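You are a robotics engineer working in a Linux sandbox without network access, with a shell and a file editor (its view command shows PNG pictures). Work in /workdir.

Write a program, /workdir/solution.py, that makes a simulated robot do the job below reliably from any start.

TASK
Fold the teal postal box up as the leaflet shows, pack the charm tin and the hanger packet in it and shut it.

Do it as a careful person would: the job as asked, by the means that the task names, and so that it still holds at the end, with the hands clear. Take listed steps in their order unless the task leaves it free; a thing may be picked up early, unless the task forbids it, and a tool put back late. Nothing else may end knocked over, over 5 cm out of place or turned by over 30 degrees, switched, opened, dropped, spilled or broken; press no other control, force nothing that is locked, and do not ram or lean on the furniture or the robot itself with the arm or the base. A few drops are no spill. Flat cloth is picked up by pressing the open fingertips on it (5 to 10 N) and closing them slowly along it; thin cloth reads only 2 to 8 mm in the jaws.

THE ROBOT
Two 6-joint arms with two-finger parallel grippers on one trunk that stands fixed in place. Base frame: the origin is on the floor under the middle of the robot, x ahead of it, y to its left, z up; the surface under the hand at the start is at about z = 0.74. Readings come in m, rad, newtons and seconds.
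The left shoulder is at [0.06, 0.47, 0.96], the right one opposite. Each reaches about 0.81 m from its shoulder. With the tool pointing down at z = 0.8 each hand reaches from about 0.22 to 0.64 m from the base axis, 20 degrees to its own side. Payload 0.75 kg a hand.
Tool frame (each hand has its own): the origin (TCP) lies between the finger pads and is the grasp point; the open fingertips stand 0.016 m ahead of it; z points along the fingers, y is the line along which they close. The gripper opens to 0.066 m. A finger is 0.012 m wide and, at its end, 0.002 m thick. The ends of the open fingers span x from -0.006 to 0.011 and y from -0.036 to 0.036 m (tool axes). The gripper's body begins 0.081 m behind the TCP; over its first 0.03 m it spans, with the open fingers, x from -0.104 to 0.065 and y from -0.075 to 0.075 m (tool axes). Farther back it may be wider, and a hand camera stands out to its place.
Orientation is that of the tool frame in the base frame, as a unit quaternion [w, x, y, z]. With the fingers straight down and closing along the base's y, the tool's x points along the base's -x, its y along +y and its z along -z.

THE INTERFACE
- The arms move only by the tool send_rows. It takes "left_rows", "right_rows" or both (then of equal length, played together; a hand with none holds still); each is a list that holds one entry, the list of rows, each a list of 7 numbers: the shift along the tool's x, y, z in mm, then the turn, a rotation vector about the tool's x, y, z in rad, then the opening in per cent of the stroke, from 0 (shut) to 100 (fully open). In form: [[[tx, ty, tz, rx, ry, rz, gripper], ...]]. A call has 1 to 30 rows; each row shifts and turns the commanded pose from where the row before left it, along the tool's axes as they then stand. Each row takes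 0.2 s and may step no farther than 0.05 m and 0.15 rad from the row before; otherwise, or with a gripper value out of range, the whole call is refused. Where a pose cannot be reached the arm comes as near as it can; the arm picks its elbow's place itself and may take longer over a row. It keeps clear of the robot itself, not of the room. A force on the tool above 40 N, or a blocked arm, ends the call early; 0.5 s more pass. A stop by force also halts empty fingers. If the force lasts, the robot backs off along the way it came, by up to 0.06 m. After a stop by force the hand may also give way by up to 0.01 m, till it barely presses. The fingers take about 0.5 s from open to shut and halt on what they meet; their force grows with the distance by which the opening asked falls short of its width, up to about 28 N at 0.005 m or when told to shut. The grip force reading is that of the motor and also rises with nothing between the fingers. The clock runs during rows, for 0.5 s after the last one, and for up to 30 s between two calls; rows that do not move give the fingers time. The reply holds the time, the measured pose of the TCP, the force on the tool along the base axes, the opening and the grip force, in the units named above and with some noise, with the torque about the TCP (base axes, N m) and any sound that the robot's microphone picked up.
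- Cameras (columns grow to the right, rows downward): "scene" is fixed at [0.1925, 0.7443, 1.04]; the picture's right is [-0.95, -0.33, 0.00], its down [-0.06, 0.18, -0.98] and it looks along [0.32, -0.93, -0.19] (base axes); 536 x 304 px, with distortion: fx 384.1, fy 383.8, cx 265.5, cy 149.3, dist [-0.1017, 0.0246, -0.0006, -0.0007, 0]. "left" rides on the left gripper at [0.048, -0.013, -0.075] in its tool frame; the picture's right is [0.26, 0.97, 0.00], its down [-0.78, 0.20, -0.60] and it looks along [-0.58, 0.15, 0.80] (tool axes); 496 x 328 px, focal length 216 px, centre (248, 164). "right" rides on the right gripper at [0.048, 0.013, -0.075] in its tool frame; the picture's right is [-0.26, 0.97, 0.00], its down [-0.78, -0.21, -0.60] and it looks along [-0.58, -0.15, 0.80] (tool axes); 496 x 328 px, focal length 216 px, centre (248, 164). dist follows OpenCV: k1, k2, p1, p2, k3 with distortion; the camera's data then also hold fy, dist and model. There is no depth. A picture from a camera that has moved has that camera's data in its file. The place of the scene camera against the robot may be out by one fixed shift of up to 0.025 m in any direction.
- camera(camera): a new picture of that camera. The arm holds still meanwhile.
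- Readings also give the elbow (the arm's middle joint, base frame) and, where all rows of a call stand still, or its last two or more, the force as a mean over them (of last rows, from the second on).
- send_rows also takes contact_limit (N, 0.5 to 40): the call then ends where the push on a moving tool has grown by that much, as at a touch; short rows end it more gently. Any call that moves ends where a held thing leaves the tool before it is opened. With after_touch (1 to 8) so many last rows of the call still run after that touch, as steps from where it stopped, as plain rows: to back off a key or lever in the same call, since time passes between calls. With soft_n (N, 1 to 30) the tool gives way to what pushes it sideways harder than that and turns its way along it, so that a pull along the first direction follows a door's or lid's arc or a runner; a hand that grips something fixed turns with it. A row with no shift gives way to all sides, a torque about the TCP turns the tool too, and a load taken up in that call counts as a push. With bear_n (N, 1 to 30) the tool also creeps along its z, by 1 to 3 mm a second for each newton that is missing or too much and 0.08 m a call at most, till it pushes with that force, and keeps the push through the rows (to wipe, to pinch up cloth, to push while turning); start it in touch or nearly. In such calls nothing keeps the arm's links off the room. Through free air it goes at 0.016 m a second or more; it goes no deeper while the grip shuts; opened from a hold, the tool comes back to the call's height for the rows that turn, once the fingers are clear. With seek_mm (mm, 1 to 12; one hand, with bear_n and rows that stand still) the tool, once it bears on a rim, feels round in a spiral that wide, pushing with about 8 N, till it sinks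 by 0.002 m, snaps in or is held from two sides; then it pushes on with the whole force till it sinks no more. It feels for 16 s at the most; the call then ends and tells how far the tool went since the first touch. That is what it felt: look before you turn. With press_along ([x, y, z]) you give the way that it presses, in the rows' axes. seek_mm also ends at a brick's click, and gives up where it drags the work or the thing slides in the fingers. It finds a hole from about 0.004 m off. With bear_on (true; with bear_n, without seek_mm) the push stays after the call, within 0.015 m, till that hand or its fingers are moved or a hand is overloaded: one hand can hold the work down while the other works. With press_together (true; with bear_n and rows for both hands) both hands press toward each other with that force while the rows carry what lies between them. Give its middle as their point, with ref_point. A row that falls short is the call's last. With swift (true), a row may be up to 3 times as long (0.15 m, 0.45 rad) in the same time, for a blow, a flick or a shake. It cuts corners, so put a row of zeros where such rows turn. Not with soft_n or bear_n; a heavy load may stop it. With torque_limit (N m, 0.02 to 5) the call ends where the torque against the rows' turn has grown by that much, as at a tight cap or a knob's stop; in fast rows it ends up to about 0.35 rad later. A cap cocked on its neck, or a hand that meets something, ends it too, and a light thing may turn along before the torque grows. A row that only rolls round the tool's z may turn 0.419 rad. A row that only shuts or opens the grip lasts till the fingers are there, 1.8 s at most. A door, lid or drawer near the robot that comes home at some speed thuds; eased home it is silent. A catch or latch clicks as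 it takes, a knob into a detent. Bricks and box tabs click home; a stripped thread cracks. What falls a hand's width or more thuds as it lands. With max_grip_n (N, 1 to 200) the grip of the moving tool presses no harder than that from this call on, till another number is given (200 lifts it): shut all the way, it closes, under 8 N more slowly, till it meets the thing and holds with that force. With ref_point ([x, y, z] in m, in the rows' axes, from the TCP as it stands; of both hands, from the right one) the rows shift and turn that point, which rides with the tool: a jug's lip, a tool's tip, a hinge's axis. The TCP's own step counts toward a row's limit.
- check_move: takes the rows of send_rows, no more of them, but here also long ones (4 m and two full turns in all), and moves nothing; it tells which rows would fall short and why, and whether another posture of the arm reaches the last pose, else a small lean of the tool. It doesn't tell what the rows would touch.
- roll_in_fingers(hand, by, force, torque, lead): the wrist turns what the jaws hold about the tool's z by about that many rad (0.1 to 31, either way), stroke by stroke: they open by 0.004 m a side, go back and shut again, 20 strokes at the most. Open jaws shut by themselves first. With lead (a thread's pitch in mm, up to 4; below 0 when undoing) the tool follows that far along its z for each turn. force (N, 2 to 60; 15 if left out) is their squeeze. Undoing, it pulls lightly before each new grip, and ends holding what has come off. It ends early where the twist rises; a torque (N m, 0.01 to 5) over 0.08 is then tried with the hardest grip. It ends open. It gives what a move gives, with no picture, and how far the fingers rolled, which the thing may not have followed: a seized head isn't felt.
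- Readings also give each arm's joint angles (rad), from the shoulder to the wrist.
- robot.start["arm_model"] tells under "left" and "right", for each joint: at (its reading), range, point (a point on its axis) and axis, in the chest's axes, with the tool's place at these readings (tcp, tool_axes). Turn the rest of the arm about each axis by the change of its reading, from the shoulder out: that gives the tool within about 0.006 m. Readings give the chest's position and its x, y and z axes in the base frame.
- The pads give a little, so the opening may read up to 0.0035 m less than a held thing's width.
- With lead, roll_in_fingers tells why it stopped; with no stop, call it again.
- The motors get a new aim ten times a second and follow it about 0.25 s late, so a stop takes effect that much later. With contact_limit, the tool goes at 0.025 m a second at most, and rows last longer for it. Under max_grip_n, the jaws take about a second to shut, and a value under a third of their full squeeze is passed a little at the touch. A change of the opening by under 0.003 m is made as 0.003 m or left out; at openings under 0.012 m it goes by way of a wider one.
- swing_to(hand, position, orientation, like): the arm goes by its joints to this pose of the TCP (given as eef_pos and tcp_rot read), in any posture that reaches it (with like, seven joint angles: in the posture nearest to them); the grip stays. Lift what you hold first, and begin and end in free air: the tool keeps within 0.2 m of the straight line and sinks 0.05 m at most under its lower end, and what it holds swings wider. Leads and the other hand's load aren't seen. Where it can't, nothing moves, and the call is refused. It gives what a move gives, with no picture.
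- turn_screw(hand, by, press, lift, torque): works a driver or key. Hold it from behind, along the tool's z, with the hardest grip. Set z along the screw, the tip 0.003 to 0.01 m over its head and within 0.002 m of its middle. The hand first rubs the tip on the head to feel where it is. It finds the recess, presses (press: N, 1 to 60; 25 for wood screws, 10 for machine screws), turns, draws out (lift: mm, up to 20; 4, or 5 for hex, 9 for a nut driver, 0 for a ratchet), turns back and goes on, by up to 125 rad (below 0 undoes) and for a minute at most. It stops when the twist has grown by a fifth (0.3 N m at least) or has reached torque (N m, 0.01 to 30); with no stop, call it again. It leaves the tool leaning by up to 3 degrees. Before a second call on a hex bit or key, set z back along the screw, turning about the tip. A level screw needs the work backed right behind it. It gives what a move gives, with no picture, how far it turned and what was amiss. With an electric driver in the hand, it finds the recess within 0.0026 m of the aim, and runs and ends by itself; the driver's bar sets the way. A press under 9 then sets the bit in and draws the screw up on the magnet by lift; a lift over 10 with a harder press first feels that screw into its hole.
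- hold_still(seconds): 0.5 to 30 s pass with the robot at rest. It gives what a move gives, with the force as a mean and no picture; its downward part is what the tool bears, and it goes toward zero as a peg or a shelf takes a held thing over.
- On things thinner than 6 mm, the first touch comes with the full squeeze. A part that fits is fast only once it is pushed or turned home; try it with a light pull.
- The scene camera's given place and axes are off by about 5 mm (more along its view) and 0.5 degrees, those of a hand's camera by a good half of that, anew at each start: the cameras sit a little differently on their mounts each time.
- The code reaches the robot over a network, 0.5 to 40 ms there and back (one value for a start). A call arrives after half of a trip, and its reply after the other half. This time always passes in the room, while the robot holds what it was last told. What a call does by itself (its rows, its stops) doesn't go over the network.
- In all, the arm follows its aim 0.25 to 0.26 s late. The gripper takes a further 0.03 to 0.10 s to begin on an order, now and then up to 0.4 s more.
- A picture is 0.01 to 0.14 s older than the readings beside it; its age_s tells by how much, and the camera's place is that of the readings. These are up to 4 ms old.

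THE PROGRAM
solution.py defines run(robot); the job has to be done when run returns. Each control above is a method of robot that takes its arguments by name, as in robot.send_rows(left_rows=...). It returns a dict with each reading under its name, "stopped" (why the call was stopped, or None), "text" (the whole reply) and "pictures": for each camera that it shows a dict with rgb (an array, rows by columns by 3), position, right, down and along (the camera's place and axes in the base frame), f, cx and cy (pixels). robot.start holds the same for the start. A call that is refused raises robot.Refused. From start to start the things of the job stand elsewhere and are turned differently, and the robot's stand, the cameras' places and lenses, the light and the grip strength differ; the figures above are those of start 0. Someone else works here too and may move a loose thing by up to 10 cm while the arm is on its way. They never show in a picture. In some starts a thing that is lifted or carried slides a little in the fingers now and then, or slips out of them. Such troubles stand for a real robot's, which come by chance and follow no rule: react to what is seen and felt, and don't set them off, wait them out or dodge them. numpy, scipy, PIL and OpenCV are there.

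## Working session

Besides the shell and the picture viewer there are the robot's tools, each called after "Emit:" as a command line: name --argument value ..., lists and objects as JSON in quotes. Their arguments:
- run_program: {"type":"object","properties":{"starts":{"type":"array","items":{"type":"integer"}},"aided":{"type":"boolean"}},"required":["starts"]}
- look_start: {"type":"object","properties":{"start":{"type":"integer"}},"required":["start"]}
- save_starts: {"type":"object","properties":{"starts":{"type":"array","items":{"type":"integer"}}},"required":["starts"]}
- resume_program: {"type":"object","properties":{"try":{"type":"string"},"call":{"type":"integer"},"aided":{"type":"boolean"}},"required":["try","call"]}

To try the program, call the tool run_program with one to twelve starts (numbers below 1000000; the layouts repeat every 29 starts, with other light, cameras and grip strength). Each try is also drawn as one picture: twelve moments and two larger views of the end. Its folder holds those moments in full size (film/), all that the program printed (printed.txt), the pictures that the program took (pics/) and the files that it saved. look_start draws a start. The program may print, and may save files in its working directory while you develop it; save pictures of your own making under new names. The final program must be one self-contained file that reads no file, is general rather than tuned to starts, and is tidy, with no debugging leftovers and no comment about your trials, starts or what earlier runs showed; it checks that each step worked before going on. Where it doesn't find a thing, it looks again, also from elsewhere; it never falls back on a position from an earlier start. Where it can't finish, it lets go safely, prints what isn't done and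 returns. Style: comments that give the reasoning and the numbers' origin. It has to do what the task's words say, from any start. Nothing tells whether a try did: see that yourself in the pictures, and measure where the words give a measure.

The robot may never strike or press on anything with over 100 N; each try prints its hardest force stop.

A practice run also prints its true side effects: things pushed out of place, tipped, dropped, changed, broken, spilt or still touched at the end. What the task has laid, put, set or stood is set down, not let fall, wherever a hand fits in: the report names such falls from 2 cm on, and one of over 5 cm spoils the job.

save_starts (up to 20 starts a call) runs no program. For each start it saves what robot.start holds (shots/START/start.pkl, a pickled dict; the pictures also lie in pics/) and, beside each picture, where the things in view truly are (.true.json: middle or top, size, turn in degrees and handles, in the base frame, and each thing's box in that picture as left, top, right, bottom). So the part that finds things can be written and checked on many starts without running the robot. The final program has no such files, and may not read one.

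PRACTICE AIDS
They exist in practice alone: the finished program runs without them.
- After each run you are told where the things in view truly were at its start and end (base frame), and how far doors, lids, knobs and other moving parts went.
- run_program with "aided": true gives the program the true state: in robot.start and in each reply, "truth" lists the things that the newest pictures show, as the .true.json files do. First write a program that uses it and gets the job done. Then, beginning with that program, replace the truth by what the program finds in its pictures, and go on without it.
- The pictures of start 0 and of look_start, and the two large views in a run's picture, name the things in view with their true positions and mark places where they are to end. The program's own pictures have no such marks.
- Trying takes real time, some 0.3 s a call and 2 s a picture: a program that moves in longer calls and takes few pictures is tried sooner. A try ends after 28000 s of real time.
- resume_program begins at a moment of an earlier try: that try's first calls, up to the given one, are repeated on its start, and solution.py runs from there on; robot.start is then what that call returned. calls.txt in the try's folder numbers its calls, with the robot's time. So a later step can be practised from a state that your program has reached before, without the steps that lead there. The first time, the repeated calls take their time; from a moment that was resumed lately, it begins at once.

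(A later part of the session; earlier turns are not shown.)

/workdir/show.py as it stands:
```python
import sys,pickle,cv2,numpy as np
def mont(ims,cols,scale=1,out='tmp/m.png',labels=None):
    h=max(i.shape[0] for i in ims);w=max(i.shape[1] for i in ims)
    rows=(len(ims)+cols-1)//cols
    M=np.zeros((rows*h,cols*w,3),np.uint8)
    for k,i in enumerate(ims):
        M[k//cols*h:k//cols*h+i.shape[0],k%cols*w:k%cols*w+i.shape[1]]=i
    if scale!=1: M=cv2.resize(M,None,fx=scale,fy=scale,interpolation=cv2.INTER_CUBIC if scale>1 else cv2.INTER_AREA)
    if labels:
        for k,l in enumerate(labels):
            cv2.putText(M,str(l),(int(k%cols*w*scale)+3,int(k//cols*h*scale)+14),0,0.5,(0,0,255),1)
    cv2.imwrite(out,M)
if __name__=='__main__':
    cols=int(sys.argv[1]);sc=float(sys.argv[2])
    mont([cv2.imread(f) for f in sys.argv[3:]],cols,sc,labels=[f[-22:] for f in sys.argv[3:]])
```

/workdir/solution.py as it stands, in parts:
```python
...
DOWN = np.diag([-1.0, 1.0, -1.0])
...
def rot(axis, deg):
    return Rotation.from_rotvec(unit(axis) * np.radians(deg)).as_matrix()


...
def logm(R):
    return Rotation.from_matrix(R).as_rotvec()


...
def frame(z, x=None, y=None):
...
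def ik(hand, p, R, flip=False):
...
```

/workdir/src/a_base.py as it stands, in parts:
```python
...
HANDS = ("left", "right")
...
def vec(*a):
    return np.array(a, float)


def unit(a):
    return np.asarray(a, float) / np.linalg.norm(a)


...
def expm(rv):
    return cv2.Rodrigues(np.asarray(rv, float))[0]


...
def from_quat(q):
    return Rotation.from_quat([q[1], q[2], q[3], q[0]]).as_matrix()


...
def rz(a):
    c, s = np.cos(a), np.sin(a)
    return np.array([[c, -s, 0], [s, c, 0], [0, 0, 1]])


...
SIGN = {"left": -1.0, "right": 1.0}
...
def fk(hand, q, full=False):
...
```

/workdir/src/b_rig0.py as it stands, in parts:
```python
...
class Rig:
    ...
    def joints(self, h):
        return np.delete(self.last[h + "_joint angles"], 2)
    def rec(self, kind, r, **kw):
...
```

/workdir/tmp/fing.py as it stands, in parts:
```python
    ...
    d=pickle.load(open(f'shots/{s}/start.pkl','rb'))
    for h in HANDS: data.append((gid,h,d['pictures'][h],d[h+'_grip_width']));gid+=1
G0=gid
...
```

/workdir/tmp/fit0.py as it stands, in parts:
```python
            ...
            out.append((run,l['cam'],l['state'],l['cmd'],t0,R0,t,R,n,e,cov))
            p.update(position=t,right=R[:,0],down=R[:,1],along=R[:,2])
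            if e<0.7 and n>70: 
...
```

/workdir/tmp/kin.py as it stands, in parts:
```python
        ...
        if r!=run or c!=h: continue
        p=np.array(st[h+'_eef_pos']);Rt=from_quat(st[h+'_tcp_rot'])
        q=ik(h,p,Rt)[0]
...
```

```bash
cd /workdir; cat > src/b_model.py <<'E'


# ---------------------------------------------------------------- the box as a chain of panels
TABLE = 0.740
CARD = 0.0028


def _mirror(half):
    return half + [(-u, v) for u, v in half[::-1]]


def _panels():
    out = {"base": (None, (0, 0), (0, 1), _mirror([(76.5, -54.2), (76.5, 54.2)])),
           "front": ("base", (0, -54.2), (0, -1), _mirror([(77.5, -93.2), (77.5, -54.2)])),
           "top": ("front", (0, -93.2), (0, -1), _mirror([(74, -99.9), (74, -93.2)])),
           "inner": ("top", (0, -99.9), (0, -1), _mirror([(71, -137), (74, -99.9)])),
           "back": ("base", (0, 54.2), (0, 1), _mirror([(76.5, 54.2), (76.5, 93.1)])),
           "lid": ("back", (0, 93.1), (0, 1), _mirror([(72, 93.1), (72, 191.1)])),
           "flap": ("lid", (0, 191.1), (0, 1), _mirror([(66.7, 191.1), (55.5, 221.3)]))}
    for tag, s in (("R", 1), ("L", -1)):
        def own(pts):
            return [(s * u, v) for u, v in pts[::s]]
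        out["side" + tag] = ("base", (s * 76.5, 0), (s, 0),
                             own([(76.5, -50.7), (115.5, -50.7), (115.5, 50.7), (76.5, 50.7)]))
        out["fear" + tag] = ("side" + tag, (s * 96.7, -50.7), (0, -1),
                             own([(79.3, -100), (104, -100), (113.8, -81), (113.8, -50.7), (79.3, -50.7)]))
        out["bear" + tag] = ("side" + tag, (s * 96.7, 50.7), (0, 1),
                             own([(79.3, 50.7), (113.8, 50.7), (113.8, 78), (104, 97), (79.3, 97)]))
        out["wing" + tag] = ("lid", (s * 72, 142), (s, 0),
                             own([(72, 97), (80, 101.5), (89.5, 109.5), (103.8, 133), (103.8, 171.3), (72, 185)]))
    return out


class Panel:
    def __init__(self, name, parent, hinge, outward, outline):
        self.name, self.parent = name, parent
        self.hinge = vec(*hinge, 0) / 1000
        self.outward = vec(*outward, 0)
        self.axis = np.cross(self.outward, Z)
        self.corners = np.array([(u, v, 0) for u, v in outline], float) / 1000
        along = np.roll(self.corners, -1, 0) - self.corners
        self.lengths = np.linalg.norm(along, axis=1)
        self.along = along / self.lengths[:, None]
        self.normals = np.cross(self.along, Z)


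PANELS = {name: Panel(name, *data) for name, data in _panels().items()}
HINGES = [name for name in PANELS if name != "base"]


def lineage(name):
    return [] if name == "base" else lineage(PANELS[name].parent) + [name]


class Box:
    """Pose of the floor panel's middle (x, y, z, two small tilts, yaw) and the creases' angles."""

    def __init__(self, x, y, yaw):
        self.x = np.zeros(6 + len(HINGES))
        self.x[:6] = x, y, TABLE + CARD / 2, 0, 0, yaw

    def copy(self, **angles):
        other = Box(0, 0, 0)
        other.x = self.x.copy()
        for name, deg in angles.items():
            other[name] = deg
        return other

    def __getitem__(self, name):
        return np.degrees(self.x[6 + HINGES.index(name)])

    def __setitem__(self, name, deg):
        self.x[6 + HINGES.index(name)] = np.radians(deg)

    @property
    def R(self):
        return expm(vec(self.x[3], self.x[4], 0)) @ rz(self.x[5])

    def at(self, u, v, w):
        """Base-frame point from millimetres along, across and above the table."""
        return vec(self.x[0], self.x[1], TABLE) + rz(self.x[5]) @ vec(u, v, w) / 1000

    def dir(self, u, v, w):
        return rz(self.x[5]) @ unit(vec(u, v, w))

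    def local(self, p):
        return (np.asarray(p) - vec(self.x[0], self.x[1], TABLE)) @ rz(self.x[5]) * 1000

    def frames(self):
        out = {"base": (self.R, self.x[:3])}
        for name, angle in zip(HINGES, self.x[6:]):
            panel = PANELS[name]
            R, t = out[panel.parent]
            turn = expm(panel.axis * angle)
            out[name] = (R @ turn, t + R @ (panel.hinge - turn @ panel.hinge))
        return out

    def on(self, name, u, v, w=0):
        """Where the point (u, v) of the flat blank now is, w mm off the panel's inner face side."""
        R, t = self.frames()[name]
        return t + R @ vec(u, v, w) / 1000

    def __str__(self):
        return "(%.4f %.4f %.1f) " % (self.x[0], self.x[1], np.degrees(self.x[5])) + " ".join(
            "%s=%.0f" % (n, self[n]) for n in HINGES if abs(self[n]) > 1.5)


def _edge_samples(step=0.005):
    rows = []
    for k, panel in enumerate(PANELS.values()):
        for a, d, n, length in zip(panel.corners, panel.along, panel.normals, panel.lengths):
            count = int(length / step)
            for s in (np.arange(count) + 0.5) / max(count, 1):
                rows.append([k, *(a + d * length * s), *d, *n])
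    rows = np.array(rows)
    return rows[:, 0].astype(int), rows[:, 1:4], rows[:, 4:7], rows[:, 7:10]


EDGE_PANEL, EDGE_POINT, EDGE_ALONG, EDGE_OUT = _edge_samples()
MOVES = np.array([[hinge in lineage(name) for hinge in HINGES] for name in PANELS])


def cast(frames, origin, rays, grow=0.0):
    """Nearest panel along each ray (-1: none) and its distance in ray lengths."""
    best = np.full(len(rays), np.inf)
    which = np.full(len(rays), -1)
    for k, (name, (R, t)) in enumerate(frames.items()):
        panel = PANELS[name]
        o, d = (origin - t) @ R, rays @ R
        normals = np.vstack([panel.normals, Z, -Z])
        limits = np.r_[(panel.normals * panel.corners).sum(1) + grow, CARD / 2, CARD / 2]
        rate = d @ normals.T
        rate[np.abs(rate) < 1e-9] = 1e-9
        s = (limits - normals @ o) / rate
        enter = np.where(rate < 0, s, -np.inf).max(1)
        leave = np.where(rate > 0, s, np.inf).min(1)
        hit = (enter < leave) & (enter > 0) & (enter < best)
        best[hit], which[hit] = enter[hit], k
    return which, best


# ---------------------------------------------------------------- the fingers
def finger(width, side, back=False):
    """Corners of one finger's tapering end in the tool frame; with back, of the whole finger."""
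    pts = [(x, y, 16.1) for x in (-1.4, 8.1) for y in (0.1, 2.8)]
    pts += [(x, y, -30) for x in (-17.9, 17.9) for y in (4.55, 21.3)]
    if back:
        pts += [(x, y, -52) for x in (-22, 31) for y in (4.5, 25)]
        pts += [(x, y, -74) for x in (-20, 20) for y in (4.5, 25)]
    pts = np.array(pts) / 1000
    pts[:, 1] = side * (pts[:, 1] + width / 2)
    return pts
E
cat > src/c_see.py <<'E'


# ---------------------------------------------------------------- pictures
def sample(image, xy):
    return ndimage.map_coordinates(image, [xy[..., 1], xy[..., 0]], order=1, cval=np.nan)


class View:
    """One picture with the readings that belong to it."""

    def __init__(self, camera, picture, reading):
        self.camera = camera
        self.rgb = np.asarray(picture["rgb"])
        self.size = self.rgb.shape[1::-1]
        self.focal = vec(picture["f"], picture.get("fy", picture["f"]))
        self.centre = vec(picture["cx"], picture["cy"])
        self.dist = np.asarray(picture.get("dist", np.zeros(5)), float)
        axes = np.column_stack([picture["right"], picture["down"], picture["along"]])
        self.given = np.array(picture["position"], float), Rotation.from_matrix(axes).as_matrix()
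        self.arms = {h: (np.array(reading[h + "_eef_pos"]), from_quat(reading[h + "_tcp_rot"]),
                         np.delete(reading[h + "_joint angles"], 2), reading[h + "_grip_width"]) for h in HANDS}
        smooth = cv2.GaussianBlur(self.rgb.astype(np.float32), (0, 0), 0.6)
        self.light = smooth.sum(-1)
        self.teal = (smooth[..., 1] + 0.5 * smooth[..., 2] - 1.5 * smooth[..., 0]) / (self.light + 30)
        self.t, self.R = self.given
        self.slip = np.zeros(6)

    def project(self, points, t=None, R=None):
        q = (points - (self.t if t is None else t)) @ (self.R if R is None else R)
        xy = q[..., :2] / np.maximum(q[..., 2:], 1e-3)
        if self.dist.any():
            k1, k2, p1, p2, _ = self.dist
            x, y = xy[..., 0], xy[..., 1]
            r2 = np.minimum(x * x + y * y, 1.5)
            k = 1 + k1 * r2 + k2 * r2 * r2
            xy = np.stack([x * k + 2 * p1 * x * y + p2 * (r2 + 2 * x * x),
                           y * k + p1 * (r2 + 2 * y * y) + 2 * p2 * x * y], -1)
        return xy * self.focal + self.centre

    def rays(self, pixels):
        seen = (np.asarray(pixels, float) - self.centre) / self.focal
        xy = seen
        for _ in range(5 if self.dist.any() else 0):
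            r2 = (xy * xy).sum(-1, keepdims=True)
            xy = seen / (1 + self.dist[0] * r2 + self.dist[1] * r2 * r2)
        return np.concatenate([xy, np.ones_like(xy[..., :1])], -1) @ self.R.T

    def on_plane(self, pixels, z):
        d = self.rays(pixels)
        return self.t + d * ((z - self.t[2]) / np.minimum(d[..., 2:], -1e-6))


def nominal_mount(hand):
    s = -SIGN[hand]
    along = unit(vec(-0.5762, s * 0.153, 0.8028))
    right = vec(s * 0.2563, 0.9666, 0)
    right = unit(right - along * (right @ along))
    return vec(0.048, -s * 0.0125, -0.075), np.column_stack([right, np.cross(along, right), along])


def find_step(image, xy, normal, reach, usable=None, rising=False):
    """Strongest fall of image along each normal within reach px: offset, size, level before and after."""
    ks = np.arange(-reach - 2.0, reach + 2.01, 0.5)
    line = xy[:, None] + normal[:, None] * ks[None, :, None]
    values = sample(image, line) * (-1 if rising else 1)
    if usable is not None:
        values[~(sample(usable, line) > 0.99)] = np.nan
    fall = np.nan_to_num(values[:, :-8] - values[:, 8:])
    j = (fall * (1 - 0.25 * np.abs(ks[4:-4]) / reach)).argmax(1)
    part = np.take_along_axis(values, j[:, None] + np.arange(9), 1)
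    size = np.nan_to_num(part[:, 0] - part[:, -1])
    share = np.clip((part - part[:, -1:]) / np.maximum(size, 1e-6)[:, None], 0, 1)
    offset = ks[j] + 0.5 * (share.sum(1) - 0.5)
    size[np.isnan(offset)] = 0
    return np.nan_to_num(offset), size, np.nan_to_num(part[:, 0]), np.nan_to_num(part[:, -1])


class Eyes:
    """Joint offsets and camera mounts of this start, and the fit of the box model to pictures."""
    ARM = {"left": 0, "right": 12}
    SCENE, COUNT = 24, 30

    def __init__(self):
        self.x = np.zeros(self.COUNT)
        arm = np.r_[np.radians([1.2, 0.6, 0.8, 2.5, 1.5, 2.5]), [0.003] * 3, [0.004] * 3]
        self.info = np.diag(1 / np.r_[arm, arm, [0.015] * 3, [0.008] * 3] ** 2)

    def offsets(self, hand):
        return self.x[self.ARM[hand]:][:6]

    def mount(self, hand):
        t, R = nominal_mount(hand)
        x = self.x[self.ARM[hand] + 6:][:6]
        return t + x[:3], expm(x[3:]) @ R

    def true_pose(self, hand, p, R, q):
        p0, R0 = fk(hand, q)
        p1, R1 = fk(hand, q + self.offsets(hand))
        turn = R1 @ R0.T
        return p1 + turn @ (p - p0), turn @ R

    def place(self, view):
        """Set the view's camera pose; return how it shifts and turns with each unknown (6 x COUNT)."""
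        J = np.zeros((6, self.COUNT))
        if view.camera == "scene":
            x = self.x[self.SCENE:]
            t, R = view.given[0] + x[:3], expm(x[3:]) @ view.given[1]
            J[:, self.SCENE:] = np.eye(6)
        else:
            h, i = view.camera, self.ARM[view.camera]
            p, Rt = self.true_pose(h, *view.arms[h][:3])
            tm, Rm = self.mount(h)
            t, R = p + Rt @ tm, Rt @ Rm
            _, _, axes, points = fk(h, view.arms[h][2] + self.offsets(h), True)
            J[:3, i:i + 6], J[3:, i:i + 6] = np.cross(axes, t - points).T, axes.T
            J[:3, i + 6:i + 9], J[3:, i + 9:i + 12] = Rt, Rt
        view.t, view.R = t + view.slip[:3], expm(view.slip[3:]) @ R
        return J

    def mask(self, view):
        """1 where the picture isn't covered by the robot's own fingers or hands."""
        self.place(view)
        free = np.ones(view.rgb.shape[:2], np.float32)
        for h in HANDS:
            p, R = self.true_pose(h, *view.arms[h][:3])
            parts = [finger(view.arms[h][3], s, True) for s in (-1, 1)]
            if h != view.camera:
                parts += HAND_BODY
            for part in parts:
                if h == view.camera:
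                    tm, Rm = self.mount(h)
                    hulls = [view.project(part[k], tm, Rm) for k in (slice(0, 8), slice(4, 12), slice(8, 16))]
                    grow = 3
                else:
                    world = p + part @ R.T
                    if ((world - view.t) @ view.R[:, 2]).min() < 0.01:
                        continue
                    hulls, grow = [view.project(world)], 5
                for xy in hulls:
                    hull = cv2.convexHull(np.clip(xy, -5000, 5000).round().astype(np.int32))
                    cv2.fillConvexPoly(free, hull, 0)
                    cv2.polylines(free, [hull], True, 0, grow)
        view.free = free

    def fit_mount(self, hand, views):
        """The fingers' dark outline tells where the camera sits on its hand."""
        i = self.ARM[hand] + 6
        prior = np.diag(self.info)[i:i + 6].copy()
        for reach in (16, 10, 6, 4, 3, 3):
            t, R = self.mount(hand)
            rows, errors = [], []
            for view in views:
                bright = np.log(view.light + 30)
                for side in (-1, 1):
                    corners = finger(view.arms[hand][3], side)
                    xy = view.project(corners, t, R)
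                    hull = cv2.convexHull(xy.astype(np.float32), returnPoints=False)[:, 0]
                    for a, b in np.sort(np.column_stack([hull, np.roll(hull, -1)])):
                        if a > 3 or np.linalg.norm(xy[a] - xy[b]) < 5:
                            continue
                        s = np.linspace(0.25, 0.75, 4) if b < 4 else np.linspace(0.03, 0.85, 10)
                        points = corners[a] + np.outer(s, corners[b] - corners[a])
                        n = unit((xy[b] - xy[a])[::-1] * [1, -1])
                        n = np.tile(n * np.sign(n @ (xy[a] - xy.mean(0))), (len(s), 1))
                        at = view.project(points, t, R)
                        rough, size, _, _ = find_step(bright, at, n, reach, rising=True)
                        fine = find_step(view.light, at + n * rough[:, None], n, 1, rising=True)[0]
                        g = pixel_gradient(view, points, n, t, R)
                        rows.append(-np.hstack([g, np.cross(points - t, g)])[size > 0.6])
                        errors.append((rough + fine)[size > 0.6])
            A, e = np.vstack(rows), np.concatenate(errors)
            step = np.zeros(6)
            for _ in range(6):
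                w = 1 / (1 + ((e - A @ step) / max(0.5, reach / 5)) ** 2) / len(views) / 0.3
                H = (A.T * w) @ A
                step = np.linalg.solve(H + np.diag(prior), (A.T * w) @ e - prior * self.x[i:i + 6])
            self.x[i:i + 6] += step
        self.info[i:i + 6, i:i + 6] += H

    def outline(self, view, box, reach):
        """Compare the box's outline with the picture: offsets in px and their derivatives."""
        frames = box.frames()
        Rs = np.array([f[0] for f in frames.values()])[EDGE_PANEL]
        ts = np.array([f[1] for f in frames.values()])[EDGE_PANEL]
        mid = ts + np.einsum("nij,nj->ni", Rs, EDGE_POINT)
        along = np.einsum("nij,nj->ni", Rs, EDGE_ALONG)
        out = np.einsum("nij,nj->ni", Rs, EDGE_OUT)
        across = np.cross(mid - view.t, along)
        across *= np.sign((across * out).sum(1))[:, None]
        across /= np.linalg.norm(across, axis=1)[:, None]
        points = mid + Rs[:, :, 2] * (np.sign((across * Rs[:, :, 2]).sum(1)) * CARD / 2)[:, None]
        depth = (points - view.t) @ view.R[:, 2]
        xy = view.project(points)
        k = np.flatnonzero((depth > 0.02) & (xy > 2).all(1) & (xy < np.array(view.size) - 3).all(1))
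        k = k[sample(view.free, xy[k]) > 0.99]
        n = (view.project(points[k] + along[k] * 1e-3) - xy[k])[:, ::-1] * [1, -1]
        n /= np.linalg.norm(n, axis=1)[:, None] + 1e-12
        n *= np.sign(((view.project(points[k] + across[k] * 1e-3) - xy[k]) * n).sum(1))[:, None]
        clear = np.ones(len(k), bool)
        for gap in (1.0, 3.5):
            clear &= cast(frames, view.t, view.rays(xy[k] + n * gap))[0] < 0
        k, n = k[clear], n[clear]
        offset, size, inside, outside = find_step(view.teal, xy[k], n, reach, view.free)
        good = (size > 0.15) & (inside > 0.1) & (outside < 0.05)
        expected = len(k)
        k, n, offset = k[good], n[good], offset[good]
        g = pixel_gradient(view, points[k], n, view.t, view.R)
        by_camera = -np.hstack([g, np.cross(points[k] - view.t, g)])
        by_box = np.zeros((len(k), len(box.x)))
        by_box[:, :3], by_box[:, 3:6] = g, np.cross(points[k] - box.x[:3], g)
        for j, name in enumerate(HINGES):
            R, t = frames[name]
            lever = points[k] - (t + R @ PANELS[name].hinge)
            by_box[:, 6 + j] = np.cross(lever, g) @ (R @ PANELS[name].axis) * MOVES[EDGE_PANEL[k], j]
        view.edges = xy[k], n, offset, expected
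        return offset, by_camera, by_box

    def fit(self, views, box, spread, reaches=(8, 5, 3, 2, 2), slip=(0.0005, 0.0015), learn=False):
        """Fit box (and, with learn, the calibration) to the views; spread: the prior's sigmas for box.x."""
        start, start_x = box.x.copy(), self.x.copy()
        box = box.copy()
        nb, nc = len(box.x), self.COUNT
        prior = np.zeros((nb + nc + 6 * len(views),) * 2)
        prior[:nb, :nb] = np.diag(1 / np.asarray(spread) ** 2)
        prior[nb:nb + nc, nb:nb + nc] = self.info * (1 if learn else 1e6)
        prior[nb + nc:, nb + nc:] = np.diag(np.tile(np.repeat(1 / np.square(slip), 3), len(views)))
        for view in views:
            self.mask(view)
        for reach in reaches:
            blocks, errors = [], []
            for i, view in enumerate(views):
                J = self.place(view)
                e, by_camera, by_box = self.outline(view, box, reach)
                A = np.zeros((len(e), len(prior)))
                A[:, :nb], A[:, nb:nb + nc] = by_box, by_camera @ J
                A[:, nb + nc + 6 * i:][:, :6] = by_camera
                blocks.append(A)
                errors.append(e)
            A, e = np.vstack(blocks), np.concatenate(errors)
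            now = np.concatenate([box.x - start, self.x - start_x] + [view.slip for view in views])
            step = np.zeros(len(prior))
            for scale in np.array([1.5, 1, 0.6, 0.4, 0.3]) * max(reach, 2):
                w = 1 / (1 + ((e - A @ step) / scale) ** 2) ** 2
                H = (A.T * w) @ A + prior
                step = np.linalg.solve(H, (A.T * w) @ e - prior @ now)
            box.x += step[:nb]
            self.x += step[nb:nb + nc]
            for i, view in enumerate(views):
                view.slip = view.slip + step[nb + nc + 6 * i:][:6]
        cov = np.linalg.inv(H)
        if learn:
            self.info = np.linalg.inv(cov[nb:nb + nc, nb:nb + nc])
        box.sigma = np.sqrt(np.diag(cov)[:nb])
        for view in views:
            self.place(view)
            view.matched = int((np.abs(self.outline(view, box, 2)[0]) < 1.2).sum())
            view.expected = view.edges[3]
        box.match = sum(v.matched for v in views) / max(1, sum(v.expected for v in views))
        return box


def pixel_gradient(view, points, normals, t, R):
    """How many px each point's image moves along its normal for a metre of the point's motion."""
    base = view.project(points, t, R)
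    return np.column_stack([((view.project(points + d * 1e-4, t, R) - base) * normals).sum(1) for d in np.eye(3)]) * 1e4


def spread(shift=0.003, yaw=1.0, others=0.01, **creases):
    """Prior sigmas: metres for the place on the table, degrees for yaw and creases."""
    return np.r_[shift, shift, 1e-4, 1e-3, 1e-3, np.radians([yaw] + [creases.get(n, others) for n in HINGES])]


def cuboid(x, y, z):
    return np.array([(a, b, c) for a in x for b in y for c in z]) / 1000


HAND_BODY = [cuboid((-24, 24), (-75, 75), (-112, -74)), cuboid((-104, -20), (-36, 36), (-150, -100)),
             cuboid((20, 65), (-28, 28), (-100, -68)), cuboid((-32, 32), (-35, 35), (-230, -110))]


def search_blank(view, near=None, radius=0.1, turns=range(0, 360, 4), cell=0.004):
    """Lay the flat blank's shape over the picture, warped onto the table: (score, Box)."""
    centre = vec(0.4, 0) if near is None else near.x[:2]
    half = int((radius + 0.24) / cell)
    grid = np.arange(-half, half + 1) * cell
    gx, gy = np.meshgrid(centre[0] + grid, centre[1] + grid)
    points = np.stack([gx, gy, np.full_like(gx, TABLE + CARD)], -1)
    xy = view.project(points)
    teal, light = sample(view.teal, xy), sample(view.light, xy)
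    known = (sample(view.free, xy) > 0.99) & ((points - view.t) @ view.R[:, 2] > 0.02)
    evidence = np.where(known & (teal > 0.17), 1.0, np.where(known & (light > 150), -1.0, 0.0)).astype(np.float32)
    size = int(0.24 / cell)
    best = (-np.inf, None)
    for deg in turns:
        yaw = np.radians(deg) + (0 if near is None else near.x[5])
        shape = np.zeros((2 * size + 1,) * 2, np.float32)
        for panel in PANELS.values():
            cv2.fillConvexPoly(shape, ((panel.corners @ rz(yaw).T)[:, :2] / cell * 16 + size * 16).astype(np.int32),
                               1, shift=4)
        _, score, _, (i, j) = cv2.minMaxLoc(cv2.matchTemplate(evidence, shape, cv2.TM_CCORR))
        if score / shape.sum() > best[0]:
            best = score / shape.sum(), Box(gx[0, i + size], gy[j + size, 0], yaw)
    return best
E
cat > src/z_dev.py <<'E'


import pickle, time
def draw(view, box, scale=2, name=None, gamma=0.8, crop=None):
    im = cv2.resize((255 * (view.rgb[..., ::-1] / 255.) ** gamma).astype('u1'), None, fx=scale, fy=scale, interpolation=cv2.INTER_CUBIC)
    if box is not None:
        fr = box.frames()
        Rs = np.array([f[0] for f in fr.values()])[EDGE_PANEL]; ts = np.array([f[1] for f in fr.values()])[EDGE_PANEL]
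        P = ts + np.einsum("nij,nj->ni", Rs, EDGE_POINT)
        vis = cast(fr, view.t, P - view.t)[1] > 1 - 0.006 / np.linalg.norm(P - view.t, axis=1)
        vis &= (P - view.t) @ view.R[:, 2] > 0.01
        for q in view.project(P[vis]): cv2.circle(im, tuple(np.clip((q + .5) * scale, -1e4, 1e4).astype(int)), 1, (0, 0, 255), -1)
    if name: cv2.imwrite(name, im)
    return im
TRUTH_NAMES = {'right side': 'sideR', 'left side': 'sideL', 'right front ear': 'fearR', 'left front ear': 'fearL', 'right back ear': 'bearR', 'left back ear': 'bearL',
  'front wall': 'front', 'wall top': 'top', 'inner wall': 'inner', 'back wall': 'back', 'lid': 'lid', 'lid flap': 'flap', 'right lid wing': 'wingR', 'left lid wing': 'wingL'}
def truth_box(truth, old=None):
    T = {t['name']: t for t in truth or []}
    b = T.get('teal postal box')
    box = old.copy() if old is not None else Box(0, 0, 0)
    if b:
        box.x[:2] = b['centre'][:2]; box.x[5] = np.radians(b['yaw']); box.tilt = b.get('tilt'); box.z = b['centre'][2]
    box.seen = []
    for k, n in TRUTH_NAMES.items():
        if 'teal postal box ' + k in T: box[n] = T['teal postal box ' + k]['now']; box.seen.append(n)
    return box
E
cat > tmp/t.py <<'E'
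exec(''.join(open('src/'+f).read() for f in ['a_base.py','b_model.py','c_see.py','z_dev.py']))
import show
np.set_printoptions(precision=2,suppress=True,linewidth=200)
for run in ['005_start2','005_start10','005_start6']:
    L=pickle.load(open(f'runs/{run}/log.pkl','rb'))
    pics=[l for l in L if l['kind']=='pic']
    V=[View(l['cam'],l['r']['pictures'][l['cam']],l['state']) for l in pics]
    tb=truth_box(pics[0]['r']['truth'])
    E=Eyes();t0=time.time()
    E.fit_mount('left',V[19:24]);E.fit_mount('right',V[47:52])
    E.mask(V[-1]);sc,b=search_blank(V[-1],radius=0.25);print(sc,b,tb,time.time()-t0)
    vs=V[:22]+V[28:50]
    b=E.fit(vs[:1],b,spread(.03,3),reaches=(25,18,12,8,5,3),learn=True)
    E.info=Eyes().info;E.x[:6]=0;E.fit_mount('left',V[19:24]);E.fit_mount('right',V[47:52])
    b=E.fit(vs,tb,spread(.01,3),reaches=(25,18,12,8,5,3,2,2),learn=True)
    print(b,b.match,b.sigma[:6]*1e3,time.time()-t0)
    for i in (0,12): print(np.degrees(E.x[i:i+6]),E.x[i+6:i+9]*1e3,np.degrees(E.x[i+9:i+12]))
    S=np.array([v.slip for v in vs]);print('slip',S[:,:3].std(0)*1e3,np.degrees(S[:,3:].std(0)),[v.matched*10//v.expected for v in vs])
    print('mean off',np.mean(np.concatenate([v.edges[2] for v in vs])),np.median(abs(np.concatenate([v.edges[2] for v in vs]))))
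show.mont([draw(v,b) for v in vs[1:5]],2)
E
python3 tmp/t.py
```

```text
0.82733184 (0.3920 0.0240 236.0)  (0.3990 0.0240 -123.0)  0.24747800827026367
(0.3992 0.0237 -122.8)  0.9495160371987095 [0.58 0.51 0.1  0.65 0.72 1.26] 3.7388741970062256
[-1.19 -0.16 -0.23  2.64  1.29 -1.83] [-2.39  1.85  0.67] [-0.1  -0.2   0.19]
[ 0.9  -0.07  0.11 -2.06 -0.54 -0.28] [-1.79  0.41  1.31] [-0.08 -0.6   0.08]
slip [0.18 0.25 0.18] [0.03 0.03 0.03] [9, 9, 9, 10, 8, 9, 9, 9, 9, 9, 8, 9, 9, 9, 9, 9, 9, 9, 8, 9, 9, 9, 9, 9, 9, 9, 9, 8, 9, 9, 9, 10, 9, 9, 9, 9, 9, 9, 9, 9, 9, 9, 8, 10]
mean off -0.05237078826699481 0.12607955932617188
0.83070624 (0.3360 -0.0240 256.0)  (0.3320 -0.0120 -106.0)  0.2416822910308838
(0.3354 -0.0145 -106.1)  0.9469593938216436 [0.53 0.47 0.1  0.68 0.68 1.21] 3.5465872287750244
[-1.16 -0.59  0.32  3.77 -0.92 -0.91] [-5.67  3.47  5.63] [-0.18 -0.23  0.18]
[-2.55 -0.88  1.04  4.65  0.67 -2.67] [-4.87 -0.61  1.97] [-0.29 -0.19  0.19]
slip [0.22 0.4  0.32] [0.05 0.04 0.03] [9, 8, 9, 9, 8, 9, 10, 10, 9, 10, 9, 9, 9, 9, 9, 9, 9, 9, 9, 9, 10, 9, 9, 9, 9, 9, 9, 9, 8, 9, 9, 9, 8, 8, 10, 9, 9, 8, 9, 9, 9, 9, 9, 9]
mean off -0.07834806655622292 0.141412615776062
0.6912913 (0.3000 0.0080 268.0)  (0.3060 0.0130 -91.0)  0.24217486381530762
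(0.3126 0.0100 -90.8)  0.9389915319476521 [0.56 0.45 0.1  0.67 0.71 1.27] 3.4525532722473145
[-3.02 -0.86  0.43  7.84 -1.22  0.76] [0.13 2.28 2.47] [-0.23 -0.03  0.2 ]
[-0.15 -0.26  0.14 -0.79 -0.92  2.23] [-2.45 -0.32  5.03] [ 0.08 -0.53 -0.04]
slip [0.19 0.3  0.22] [0.03 0.04 0.03] [9, 9, 9, 9, 10, 9, 9, 9, 9, 9, 9, 9, 8, 9, 9, 8, 9, 9, 10, 8, 9, 9, 9, 10, 9, 8, 9, 8, 9, 8, 9, 9, 9, 8, 8, 8, 9, 9, 9, 9, 8, 10, 10, 9]
mean off -0.06571493830997496 0.14611852169036865
```

```bash
cd /workdir; sed -i 's/np.radians(\[1.2, 0.6, 0.8, 2.5, 1.5, 2.5\])/np.radians([2, 1, 1, 5, 2, 3])/' src/c_see.py; cat > src/d_rig.py <<'E'


# ---------------------------------------------------------------- moving the arms
STROKE = 0.066


def between(a, b, s):
    return a[0] + (b[0] - a[0]) * s, a[1] @ expm(logm(a[1].T @ b[1]) * s)


class Arm:
    def __init__(self, hand):
        self.hand = hand
        # Joint friction leaves waist, shoulder and elbow behind their aim: [when turning down, when turning up].
        self.lags = np.radians([[0.1, -0.05], [0.95, -0.5], [0.3, -0.4]])
        self.lag = np.zeros(3)
        self.run = np.zeros(3)
        self.turn_trim = np.zeros(3)


class Rig:
    def __init__(self, robot):
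        self.robot, self.reading = robot, robot.start
        self.eyes = Eyes()
        self.arms = {h: Arm(h) for h in HANDS}
        for h, arm in self.arms.items():
            arm.width = self.width(h)
            self.resync(h)

    def read(self, hand):
        return np.array(self.reading[hand + "_eef_pos"]), from_quat(self.reading[hand + "_tcp_rot"])

    def joints(self, hand):
        return np.delete(self.reading[hand + "_joint angles"], 2)

    def width(self, hand):
        return self.reading[hand + "_grip_width"]

    def pose(self, hand):
        return self.eyes.true_pose(hand, *self.read(hand), self.joints(hand))

    def resync(self, hand):
        arm = self.arms[hand]
        arm.command, arm.q = self.read(hand), self.joints(hand)
        arm.aim = self.pose(hand)
        arm.lag, arm.run = np.zeros(3), np.zeros(3)

    def _command(self, hand, pose):
        """The pose to ask for so that the hand truly comes to rest at pose."""
        arm = self.arms[hand]
        q = min((ik(hand, *pose, flip)[0] - self.eyes.offsets(hand) for flip in (False, True)),
                key=lambda q: np.abs(q - arm.q).sum())
        dq = (q - arm.q)[:3]
        arm.run = np.where(arm.run * dq > 0, arm.run + dq, np.where(np.abs(dq) > 2e-4, dq, arm.run))
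        arm.lag += (np.where(dq > 0, arm.lags[:, 1], arm.lags[:, 0]) - arm.lag) * np.minimum(1, np.abs(dq) / 0.002)
        arm.q, arm.aim = q, pose
        q = q.copy()
        q[:3] -= arm.lag
        p, R = fk(hand, q)
        return p, expm(arm.turn_trim) @ R

    def play(self, paths, widths=None, **options):
        """Run the hands along lists of true poses, one row each. False if the robot stopped early."""
        count = len(next(iter(paths.values())))
        widths = {h: np.broadcast_to((widths or {}).get(h, self.arms[h].width), count) for h in paths}
        for first in range(0, count, 30):
            rows = {}
            for h, path in paths.items():
                arm, out = self.arms[h], []
                for pose, arm.width in zip(path[first:first + 30], widths[h][first:first + 30]):
                    (p0, R0), (p1, R1) = arm.command, self._command(h, pose)
                    arm.command = p1, R1
                    opening = np.clip(100 * arm.width / STROKE, 0, 100)
                    out.append([float(v) for v in (*(R0.T @ (p1 - p0) * 1000), *logm(R0.T @ R1), opening)])
                rows[h + "_rows"] = [out]
            self.reading = self.call("send_rows", **rows, **options)
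            if self.reading["stopped"] or "out of reach" in self.reading["text"]:
                for h in paths:
                    self.resync(h)
                return False
        return True

    def call(self, name, **args):
        return getattr(self.robot, name)(**args)

    def move(self, ways, step=0.025, turn=0.11, widths=None, rows=1, **options):
        """Go through each hand's list of poses in straight lines, at most step m and turn rad a row."""
        ways = {h: [self.arms[h].aim] + (w if isinstance(w, list) else [w]) for h, w in ways.items()}
        paths = {h: [] for h in ways}
        for i in range(len(next(iter(ways.values()))) - 1):
            count = max(rows, *(int(np.ceil(max(np.linalg.norm(w[i + 1][0] - w[i][0]) / step,
                                                np.linalg.norm(logm(w[i][1].T @ w[i + 1][1])) / turn)))
                                for w in ways.values()))
            for h, w in ways.items():
                paths[h] += [between(w[i], w[i + 1], (k + 1) / count) for k in range(count)]
        return self.play(paths, widths, **options)

    def error(self, hand):
        return self.pose(hand)[0] - self.arms[hand].aim[0]

    def learn(self, hand):
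        """In free air, what is left between command and reading is the friction's doing."""
        arm = self.arms[hand]
        p, R = self.read(hand)
        _, _, axes, points = fk(hand, self.joints(hand), True)
        lag = np.linalg.solve(np.cross(axes[:3], p - points[:3]).T, p - arm.command[0])
        arm.turn_trim -= 0.5 * logm(self.pose(hand)[1] @ arm.aim[1].T)
        arm.turn_trim = np.clip(arm.turn_trim, -0.04, 0.04)
        for j in range(3):
            change = lag[j] - arm.lag[j]
            if abs(arm.run[j]) > 0.003:
                side = int(arm.run[j] > 0)
                arm.lags[j, side] += 0.7 * (lag[j] - arm.lags[j, side])
            else:
                arm.lags[j] += 0.3 * change
            if j == 0:
                arm.lags[0] = arm.lags[0].mean() + np.radians([0.07, -0.07])
        arm.lags[:, 0] = np.maximum(arm.lags[:, 0], arm.lags[:, 1])
        arm.lag = lag
        arm.q = arm.q.copy()
        arm.q[:3] += np.linalg.solve(np.cross(axes[:3], p - points[:3]).T, self.error(hand))

    def settle(self, *hands, within=0.001, tries=4):
        for _ in range(tries):
            off = [h for h in hands if np.linalg.norm(self.error(h)) > within]
            if not off:
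                return True
            for h in off:
                self.learn(h)
            self.play({h: [self.arms[h].aim] for h in off})
        return all(np.linalg.norm(self.error(h)) < 2 * within for h in hands)

    def grip(self, hand, width, **options):
        return self.play({hand: [self.arms[hand].aim] * 2}, {hand: width}, **options)

    def look(self, camera):
        return View(camera, self.call("camera", camera=camera)["pictures"][camera], self.reading)


def tip_pose(point, R, width=0.0, side=0):
    """The tool pose that puts a fingertip's inner edge (side -1 or 1; 0: the shut pair's end) at point."""
    return point - R @ vec(0.0034, side * width / 2, 0.0161), R


def tip_of(pose, width=0.0, side=0):
    return pose[0] + pose[1] @ vec(0.0034, side * width / 2, 0.0161)


def lowest(R, width):
    """How far the fingers' lowest corner lies under the tool's origin."""
    return -min((finger(width, s, True) @ R[2]).min() for s in (-1, 1))
E
cat >> src/z_dev.py <<'E'
import os, copy
np.set_printoptions(precision=1, suppress=True, linewidth=200)
class DevRig(Rig):
    """counts calls, keeps truth, saves checkpoints for resume_program"""
    def __init__(self, robot):
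        self.n = 0; self.truth = robot.start.get('truth'); self.views = []; self.tb = None
        Rig.__init__(self, robot)
    def call(self, name, **args):
        self.n += 1
        r = getattr(self.robot, name)(**args)
        self.truth = r.get('truth', self.truth)
        if self.truth: self.tb = truth_box(self.truth, self.tb)
        if name != 'camera':
            ex = [l for l in r['text'].split('\n') if not l.startswith(('left_', 'right_', 'chest', 'time_s')) and 'joints allow' not in l]
            if ex or r['stopped']: print('  #%d' % self.n, r['stopped'], ex)
        return r
    def look(self, camera):
        r = self.call("camera", camera=camera)
        rd = {k: v for k, v in self.reading.items() if k not in ('pictures', 'truth')}
        pickle.dump((camera, r['pictures'][camera], rd, self.eyes.x.copy(), self.tb), open('v%04d.pkl' % self.n, 'wb'))
        v = View(camera, r['pictures'][camera], self.reading); v.n = self.n
        return v
    def checkpoint(self, tag, **extra):
        d = {k: v for k, v in self.__dict__.items() if k not in ('robot', 'reading', 'views')}
        pickle.dump((plain(d), plain(extra)), open('ck_%s.pkl' % tag, 'wb'))
        print('CHECKPOINT', tag, 'call', self.n)
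    def restore(self, path):
        d, extra = pickle.load(open('/workdir/runs/' + path, 'rb'))
        self.__dict__.update(unplain(d))
        return unplain(extra)
def plain(o):
    if isinstance(o, dict): return {k: plain(v) for k, v in o.items()}
    if isinstance(o, (list, tuple)): return type(o)(plain(v) for v in o)
    if type(o).__name__ in globals() and hasattr(o, '__dict__') and not isinstance(o, type): return {'__cls__': type(o).__name__, 'd': plain(o.__dict__)}
    return o
def unplain(o):
    if isinstance(o, dict):
        if '__cls__' in o:
            x = object.__new__(globals()[o['__cls__']]); x.__dict__.update(unplain(o['d'])); return x
        return {k: unplain(v) for k, v in o.items()}
    if isinstance(o, (list, tuple)): return type(o)(unplain(v) for v in o)
    return o
E
sed -i 's/self.eyes.x.copy(), self.tb)/self.eyes.x.copy(), None if self.tb is None else self.tb.x)/' src/z_dev.py
cat > tmp/cal.py <<'E'
PARK={'left':(vec(0.3,0.33,1.0),DOWN),'right':(vec(0.3,-0.33,1.0),DOWN)}
def devcal(g):
    tb=truth_box(g.truth)
    c=tb.at(0,30,0)
    rng=np.random.default_rng(0)
    g.move(PARK);vs=[]
    for h in HANDS:
        s=-SIGN[h];k=0;own=[]
        while k<8:
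            z=unit(vec(rng.uniform(-0.4,0.6),-s*rng.uniform(-0.1,0.9),-1))
            R=frame(z,x=rot(Z,-s*rng.uniform(-20,110))@-X)
            tgt=c+vec(*rng.uniform(-0.06,0.06,2),0)
            p=tgt-R@unit(vec(-0.25,0,1))*rng.uniform(0.16,0.28)-R@vec(0.048,0,-0.075)
            q,d=ik(h,p,R)
            if d>0.575 or p[2]<0.82 or q[4]>2.0 or q[4]<0.4 or p[0]<0.25 or p[0]>0.45 or abs(q[5])>2.7: continue
            k+=1
            g.move({h:(p,R)},widths={h:0.035 if k in (3,4) else 0.066},rows=3);own.append(g.look(h))
        g.move({h:PARK[h]})
        g.eyes.fit_mount(h,own[:5]);vs+=own
    vs.append(g.look('scene'))
    b=g.eyes.fit(vs,tb,spread(.01,3),reaches=(25,18,12,8,5,3,2,2),learn=True)
    print(b,b.match,tb,[v.matched*10//v.expected for v in vs])
    for h in HANDS: g.arms[h].aim=g.eyes.true_pose(h,*fk(h,g.arms[h].q),g.arms[h].q)
    return b
def lean(b,u,v,w,x=None,y=None):
    return frame(b.dir(u,v,w),x=None if x is None else b.dir(*x),y=None if y is None else b.dir(*y))
def rep(g,b,h,tag='',side=0):
    print('%-8s#%d'%(tag,g.n),h[0],'tip',b.local(tip_of(g.pose(h),g.width(h),side)),'err',g.error(h)@rz(b.x[5])*1e3,'F',np.array(g.reading[h+'_force'])@rz(b.x[5]),g.tb,getattr(g.tb,'tilt',''))
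E
cat > tmp/e.py <<'E'
def run(robot):
    g=DevRig(robot)
    b=devcal(g)
    g.checkpoint('cal',b=b)
    RL=lean(b,0.6,0,-1,x=(0,-1,0)); RR=lean(b,-0.5,0,-1,x=(0,-1,0))
    side=1 if (RR[:,1]@b.dir(1,0,0))>0 else -1
    g.move({'left':tip_pose(b.at(-20,0,40),RL),'right':tip_pose(b.at(123,0,30),RR,0.066,side)},widths={'left':0,'right':0.066})
    rep(g,b,'left');rep(g,b,'right',side=side)
    g.move({'left':tip_pose(b.at(-20,0,10),RL),'right':tip_pose(b.at(123,0,8),RR,0.066,side)},step=0.006)
    for i in range(3):
        rep(g,b,'left');rep(g,b,'right',side=side);g.settle('left','right',tries=1)
    for z in [7,4,1,-2,-5,-8]:
        g.move({'left':tip_pose(b.at(-20,0,z),RL)});rep(g,b,'left','down')
    for z in [5,3,1,-1,-3]:
        g.move({'right':tip_pose(b.at(123,0,z),RR,0.066,side)});rep(g,b,'right','down',side)
    g.look('right');g.look('scene');g.look('left')
    g.checkpoint('down',b=b)
    for u in [120,117,114,111]:
        g.move({'right':tip_pose(b.at(u,0,-2),RR,0.066,side)});rep(g,b,'right','in',side)
    for z in [0,2,4,6,9,12]:
        g.move({'right':tip_pose(b.at(111-z/4,0,z),RR,0.066,side)});g.look('right');rep(g,b,'right','up',side)
    g.look('scene');g.look('left')
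E
cat > mk.sh <<'E'
cd /workdir; cat src/[a-y]_*.py src/z_dev.py "$@" > solution.py; python3 -c "import ast;ast.parse(open('solution.py').read())"
E
mv src/b_rig0.py tmp/; sh mk.sh tmp/cal.py tmp/e.py
```

```text
(no output)
```

Emit:
run_program --starts '[10]' --aided true

```text
start 10: the program ran to its end; ended at 79 s after 72 calls; force stops 4, the hardest at 48 N; side effects: none; picture: runs/008_start10/film.png
truly, at the start (base frame, m): teal postal box middle [0.332, -0.012, 0.741], turned -106.0 degrees; charm tin middle [0.35, 0.272, 0.748], turned -37.0 degrees; teal postal box inside top [0.333, -0.012, 0.743], turned -106.0 degrees; hanger packet middle [0.331, -0.245, 0.748], turned -1.0 degrees; teal postal box left side middle [0.358, 0.081, 0.741], turned to 0.0 degrees (shut 90.0, open 0.0); teal postal box left front ear middle [0.285, 0.101, 0.741], turned to -0.0 degrees (shut 90.0, open 0.0); teal postal box right back ear middle [0.376, -0.124, 0.741], turned to 0.0 degrees (shut 90.0, open 0.0); teal postal box left back ear middle [0.428, 0.061, 0.741], turned to 0.0 degrees (shut 90.0, open 0.0); teal postal box right lid wing middle [0.448, -0.133, 0.741], turned to 0.0 degrees (shut 90.0, open 0.0); teal postal box front wall middle [0.261, 0.008, 0.741], turned to -0.0 degrees (shut 90.0, open 0.0); teal postal box right side middle [0.306, -0.104, 0.741], turned to 0.0 degrees (shut 90.0, open 0.0); teal postal box wall top middle [0.239, 0.014, 0.741], turned to -0.0 degrees (shut 90.0, open 0.0); teal postal box inner wall middle [0.217, 0.02, 0.741], turned to 0.0 degrees (shut 90.0, open 0.0); teal postal box back wall middle [0.403, -0.032, 0.741], turned to -0.0 degrees (shut 90.0, open 0.0); teal postal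 box lid middle [0.469, -0.05, 0.741], turned to -0.0 degrees (shut 90.0, open 0.0); teal postal box left lid wing middle [0.494, 0.032, 0.741], turned to 0.0 degrees (shut 90.0, open 0.0)
truly, at the end (base frame, m): teal postal box middle [0.339, -0.012, 0.742], turned -106.0 degrees; charm tin middle [0.35, 0.272, 0.748], turned -37.0 degrees; teal postal box inside top [0.34, -0.012, 0.743], turned -106.0 degrees; hanger packet middle [0.331, -0.245, 0.748], turned -1.0 degrees; teal postal box right side middle [0.312, -0.104, 0.742], turned to 0.3 degrees (shut 90.0, open 0.0); teal postal box left side middle [0.365, 0.081, 0.742], turned to 0.0 degrees (shut 90.0, open 0.0); teal postal box back wall middle [0.41, -0.032, 0.742], turned to 0.0 degrees (shut 90.0, open 0.0); teal postal box front wall middle [0.268, 0.008, 0.742], turned to 0.0 degrees (shut 90.0, open 0.0); teal postal box right back ear middle [0.383, -0.124, 0.742], turned to 0.0 degrees (shut 90.0, open 0.0); teal postal box right front ear middle [0.24, -0.084, 0.742], turned to 0.0 degrees (shut 90.0, open 0.0); teal postal box left back ear middle [0.435, 0.061, 0.742], turned to 0.0 degrees (shut 90.0, open 0.0); teal postal box wall top middle [0.245, 0.014, 0.742], turned to -0.0 degrees (shut 90.0, open 0.0); teal postal box left front ear middle [0.292, 0.101, 0.742], turned to 0.0 degrees (shut 90.0, open 0.0); teal postal box inner wall middle [0.224, 0.021, 0.742], turned to -0.0 degrees (shut 90.0, open 0.0); teal postal box lid middle [0.475, -0.05, 0.742], turned to 0.0 degrees (shut 90.0, open 0.0); teal postal box right lid wing middle [0.455, -0.134, 0.742], turned to 0.0 degrees (shut 90.0, open 0.0)
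truly, parts that move: teal postal box left side turns from 90 (shut) to 0 (open) degrees: 0 at the start, 0 to 0 on the way, 0 at the end; teal postal box left front ear turns from 90 (shut) to 0 (open) degrees: -0 at the start, -0 to -0 on the way, 0 at the end; teal postal box right back ear turns from 90 (shut) to 0 (open) degrees: 0 at the start, 0 to 0 on the way, 0 at the end; teal postal box left back ear turns from 90 (shut) to 0 (open) degrees: 0 at the start, 0 to 0 on the way, 0 at the end; teal postal box right lid wing turns from 90 (shut) to 0 (open) degrees: 0 at the start, 0 to 0 on the way, 0 at the end; teal postal box front wall turns from 90 (shut) to 0 (open) degrees: -0 at the start, -0 to -0 on the way, 0 at the end; teal postal box right side turns from 90 (shut) to 0 (open) degrees: 0 at the start, 0 to 0.7 on the way, 0.3 at the end; teal postal box wall top turns from 90 (shut) to 0 (open) degrees: -0 at the start, -0 to -0 on the way, -0 at the end
one ['stops so far: 1, the hardest at 40 N', 'stopped in row 1 (right hand): the force on the tool passed its limit at 40 N (the readings are from after the stop); the commanded pose is now the measured one']
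in      #56 r tip [124.3  -0.5   1.4] err [0. 0. 0.] F [0.  0.6 4.7] (0.3350 -0.0170 -105.0)  0
  #57 stopped in row 1 (right hand): the force on the tool passed its limit at 41 N (the readings are from after the stop); the commanded pose is now the measured one ['stops so far: 2, the hardest at 41 N', 'stopped in row 1 (right hand): the force on the tool passed its limit at 41 N (the readings are from after the stop); the commanded pose is now the measured one']
in      #57 r tip [124.2  -0.4   1.5] err [0. 0. 0.] F [0.9 1.  4.8] (0.3350 -0.0170 -105.0)  0
  #58 stopped in row 1 (right hand): the force on the tool passed its limit at 48 N (the readings are from after the stop); the commanded pose is now the measured one ['stops so far: 3, the hardest at 48 N', 'stopped in row 1 (right hand): the force on the tool passed its limit at 48 N (the readings are from after the stop); the commanded pose is now the measured one']
in      #58 r tip [124.   -0.5   1.5] err [0. 0. 0.] F [-1.4  1.4  3.1] (0.3350 -0.0180 -105.0)  0
  #59 stopped in row 1 (right hand): the force on the tool passed its limit at 41 N (the readings are from after the stop); the commanded pose is now the measured one ['stops so far: 4, the hardest at 48 N', 'stopped in row 1 (right hand): the force on the tool passed its limit at 41 N (the readings are from after the stop); the commanded pose is now the measured one']
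up      #60 r tip [122.6   0.    1.7] err [0. 0. 0.] F [-1.1  1.4  5. ] (0.3350 -0.0180 -105.0)  0
  #61 None ['stops so far: 4, the hardest at 48 N']
up      #62 r tip [118.    1.8   1.7] err [ 7.2  2.4 -0.7] F [14.6 -2.7 10.5] (0.3370 -0.0160 -105.0)  0
  #63 None ['stops so far: 4, the hardest at 48 N']
up      #64 r tip [114.3   2.3   2.6] err [ 4.   2.4 -1.7] F [ 5.  -0.8 -4.7] (0.3380 -0.0130 -106.0)  0
  #65 None ['stops so far: 4, the hardest at 48 N']
up      #66 r tip [113.3   1.2   3.6] err [ 3.5  1.2 -2.7] F [ 2.1 -0.9 -7.5] (0.3390 -0.0120 -106.0)  0
  #67 None ['stops so far: 4, the hardest at 48 N']
up      #68 r tip [110.5   0.7   8.1] err [ 1.6  0.6 -1.1] F [-1.8 -0.2 -7.5] (0.3390 -0.0120 -106.0)  0
  #69 None ['stops so far: 4, the hardest at 48 N']
up      #70 r tip [109.7   0.3  10.2] err [ 1.6  0.3 -1.9] F [ 0.5 -1.6 -7.7] (0.3390 -0.0120 -106.0)  0
```

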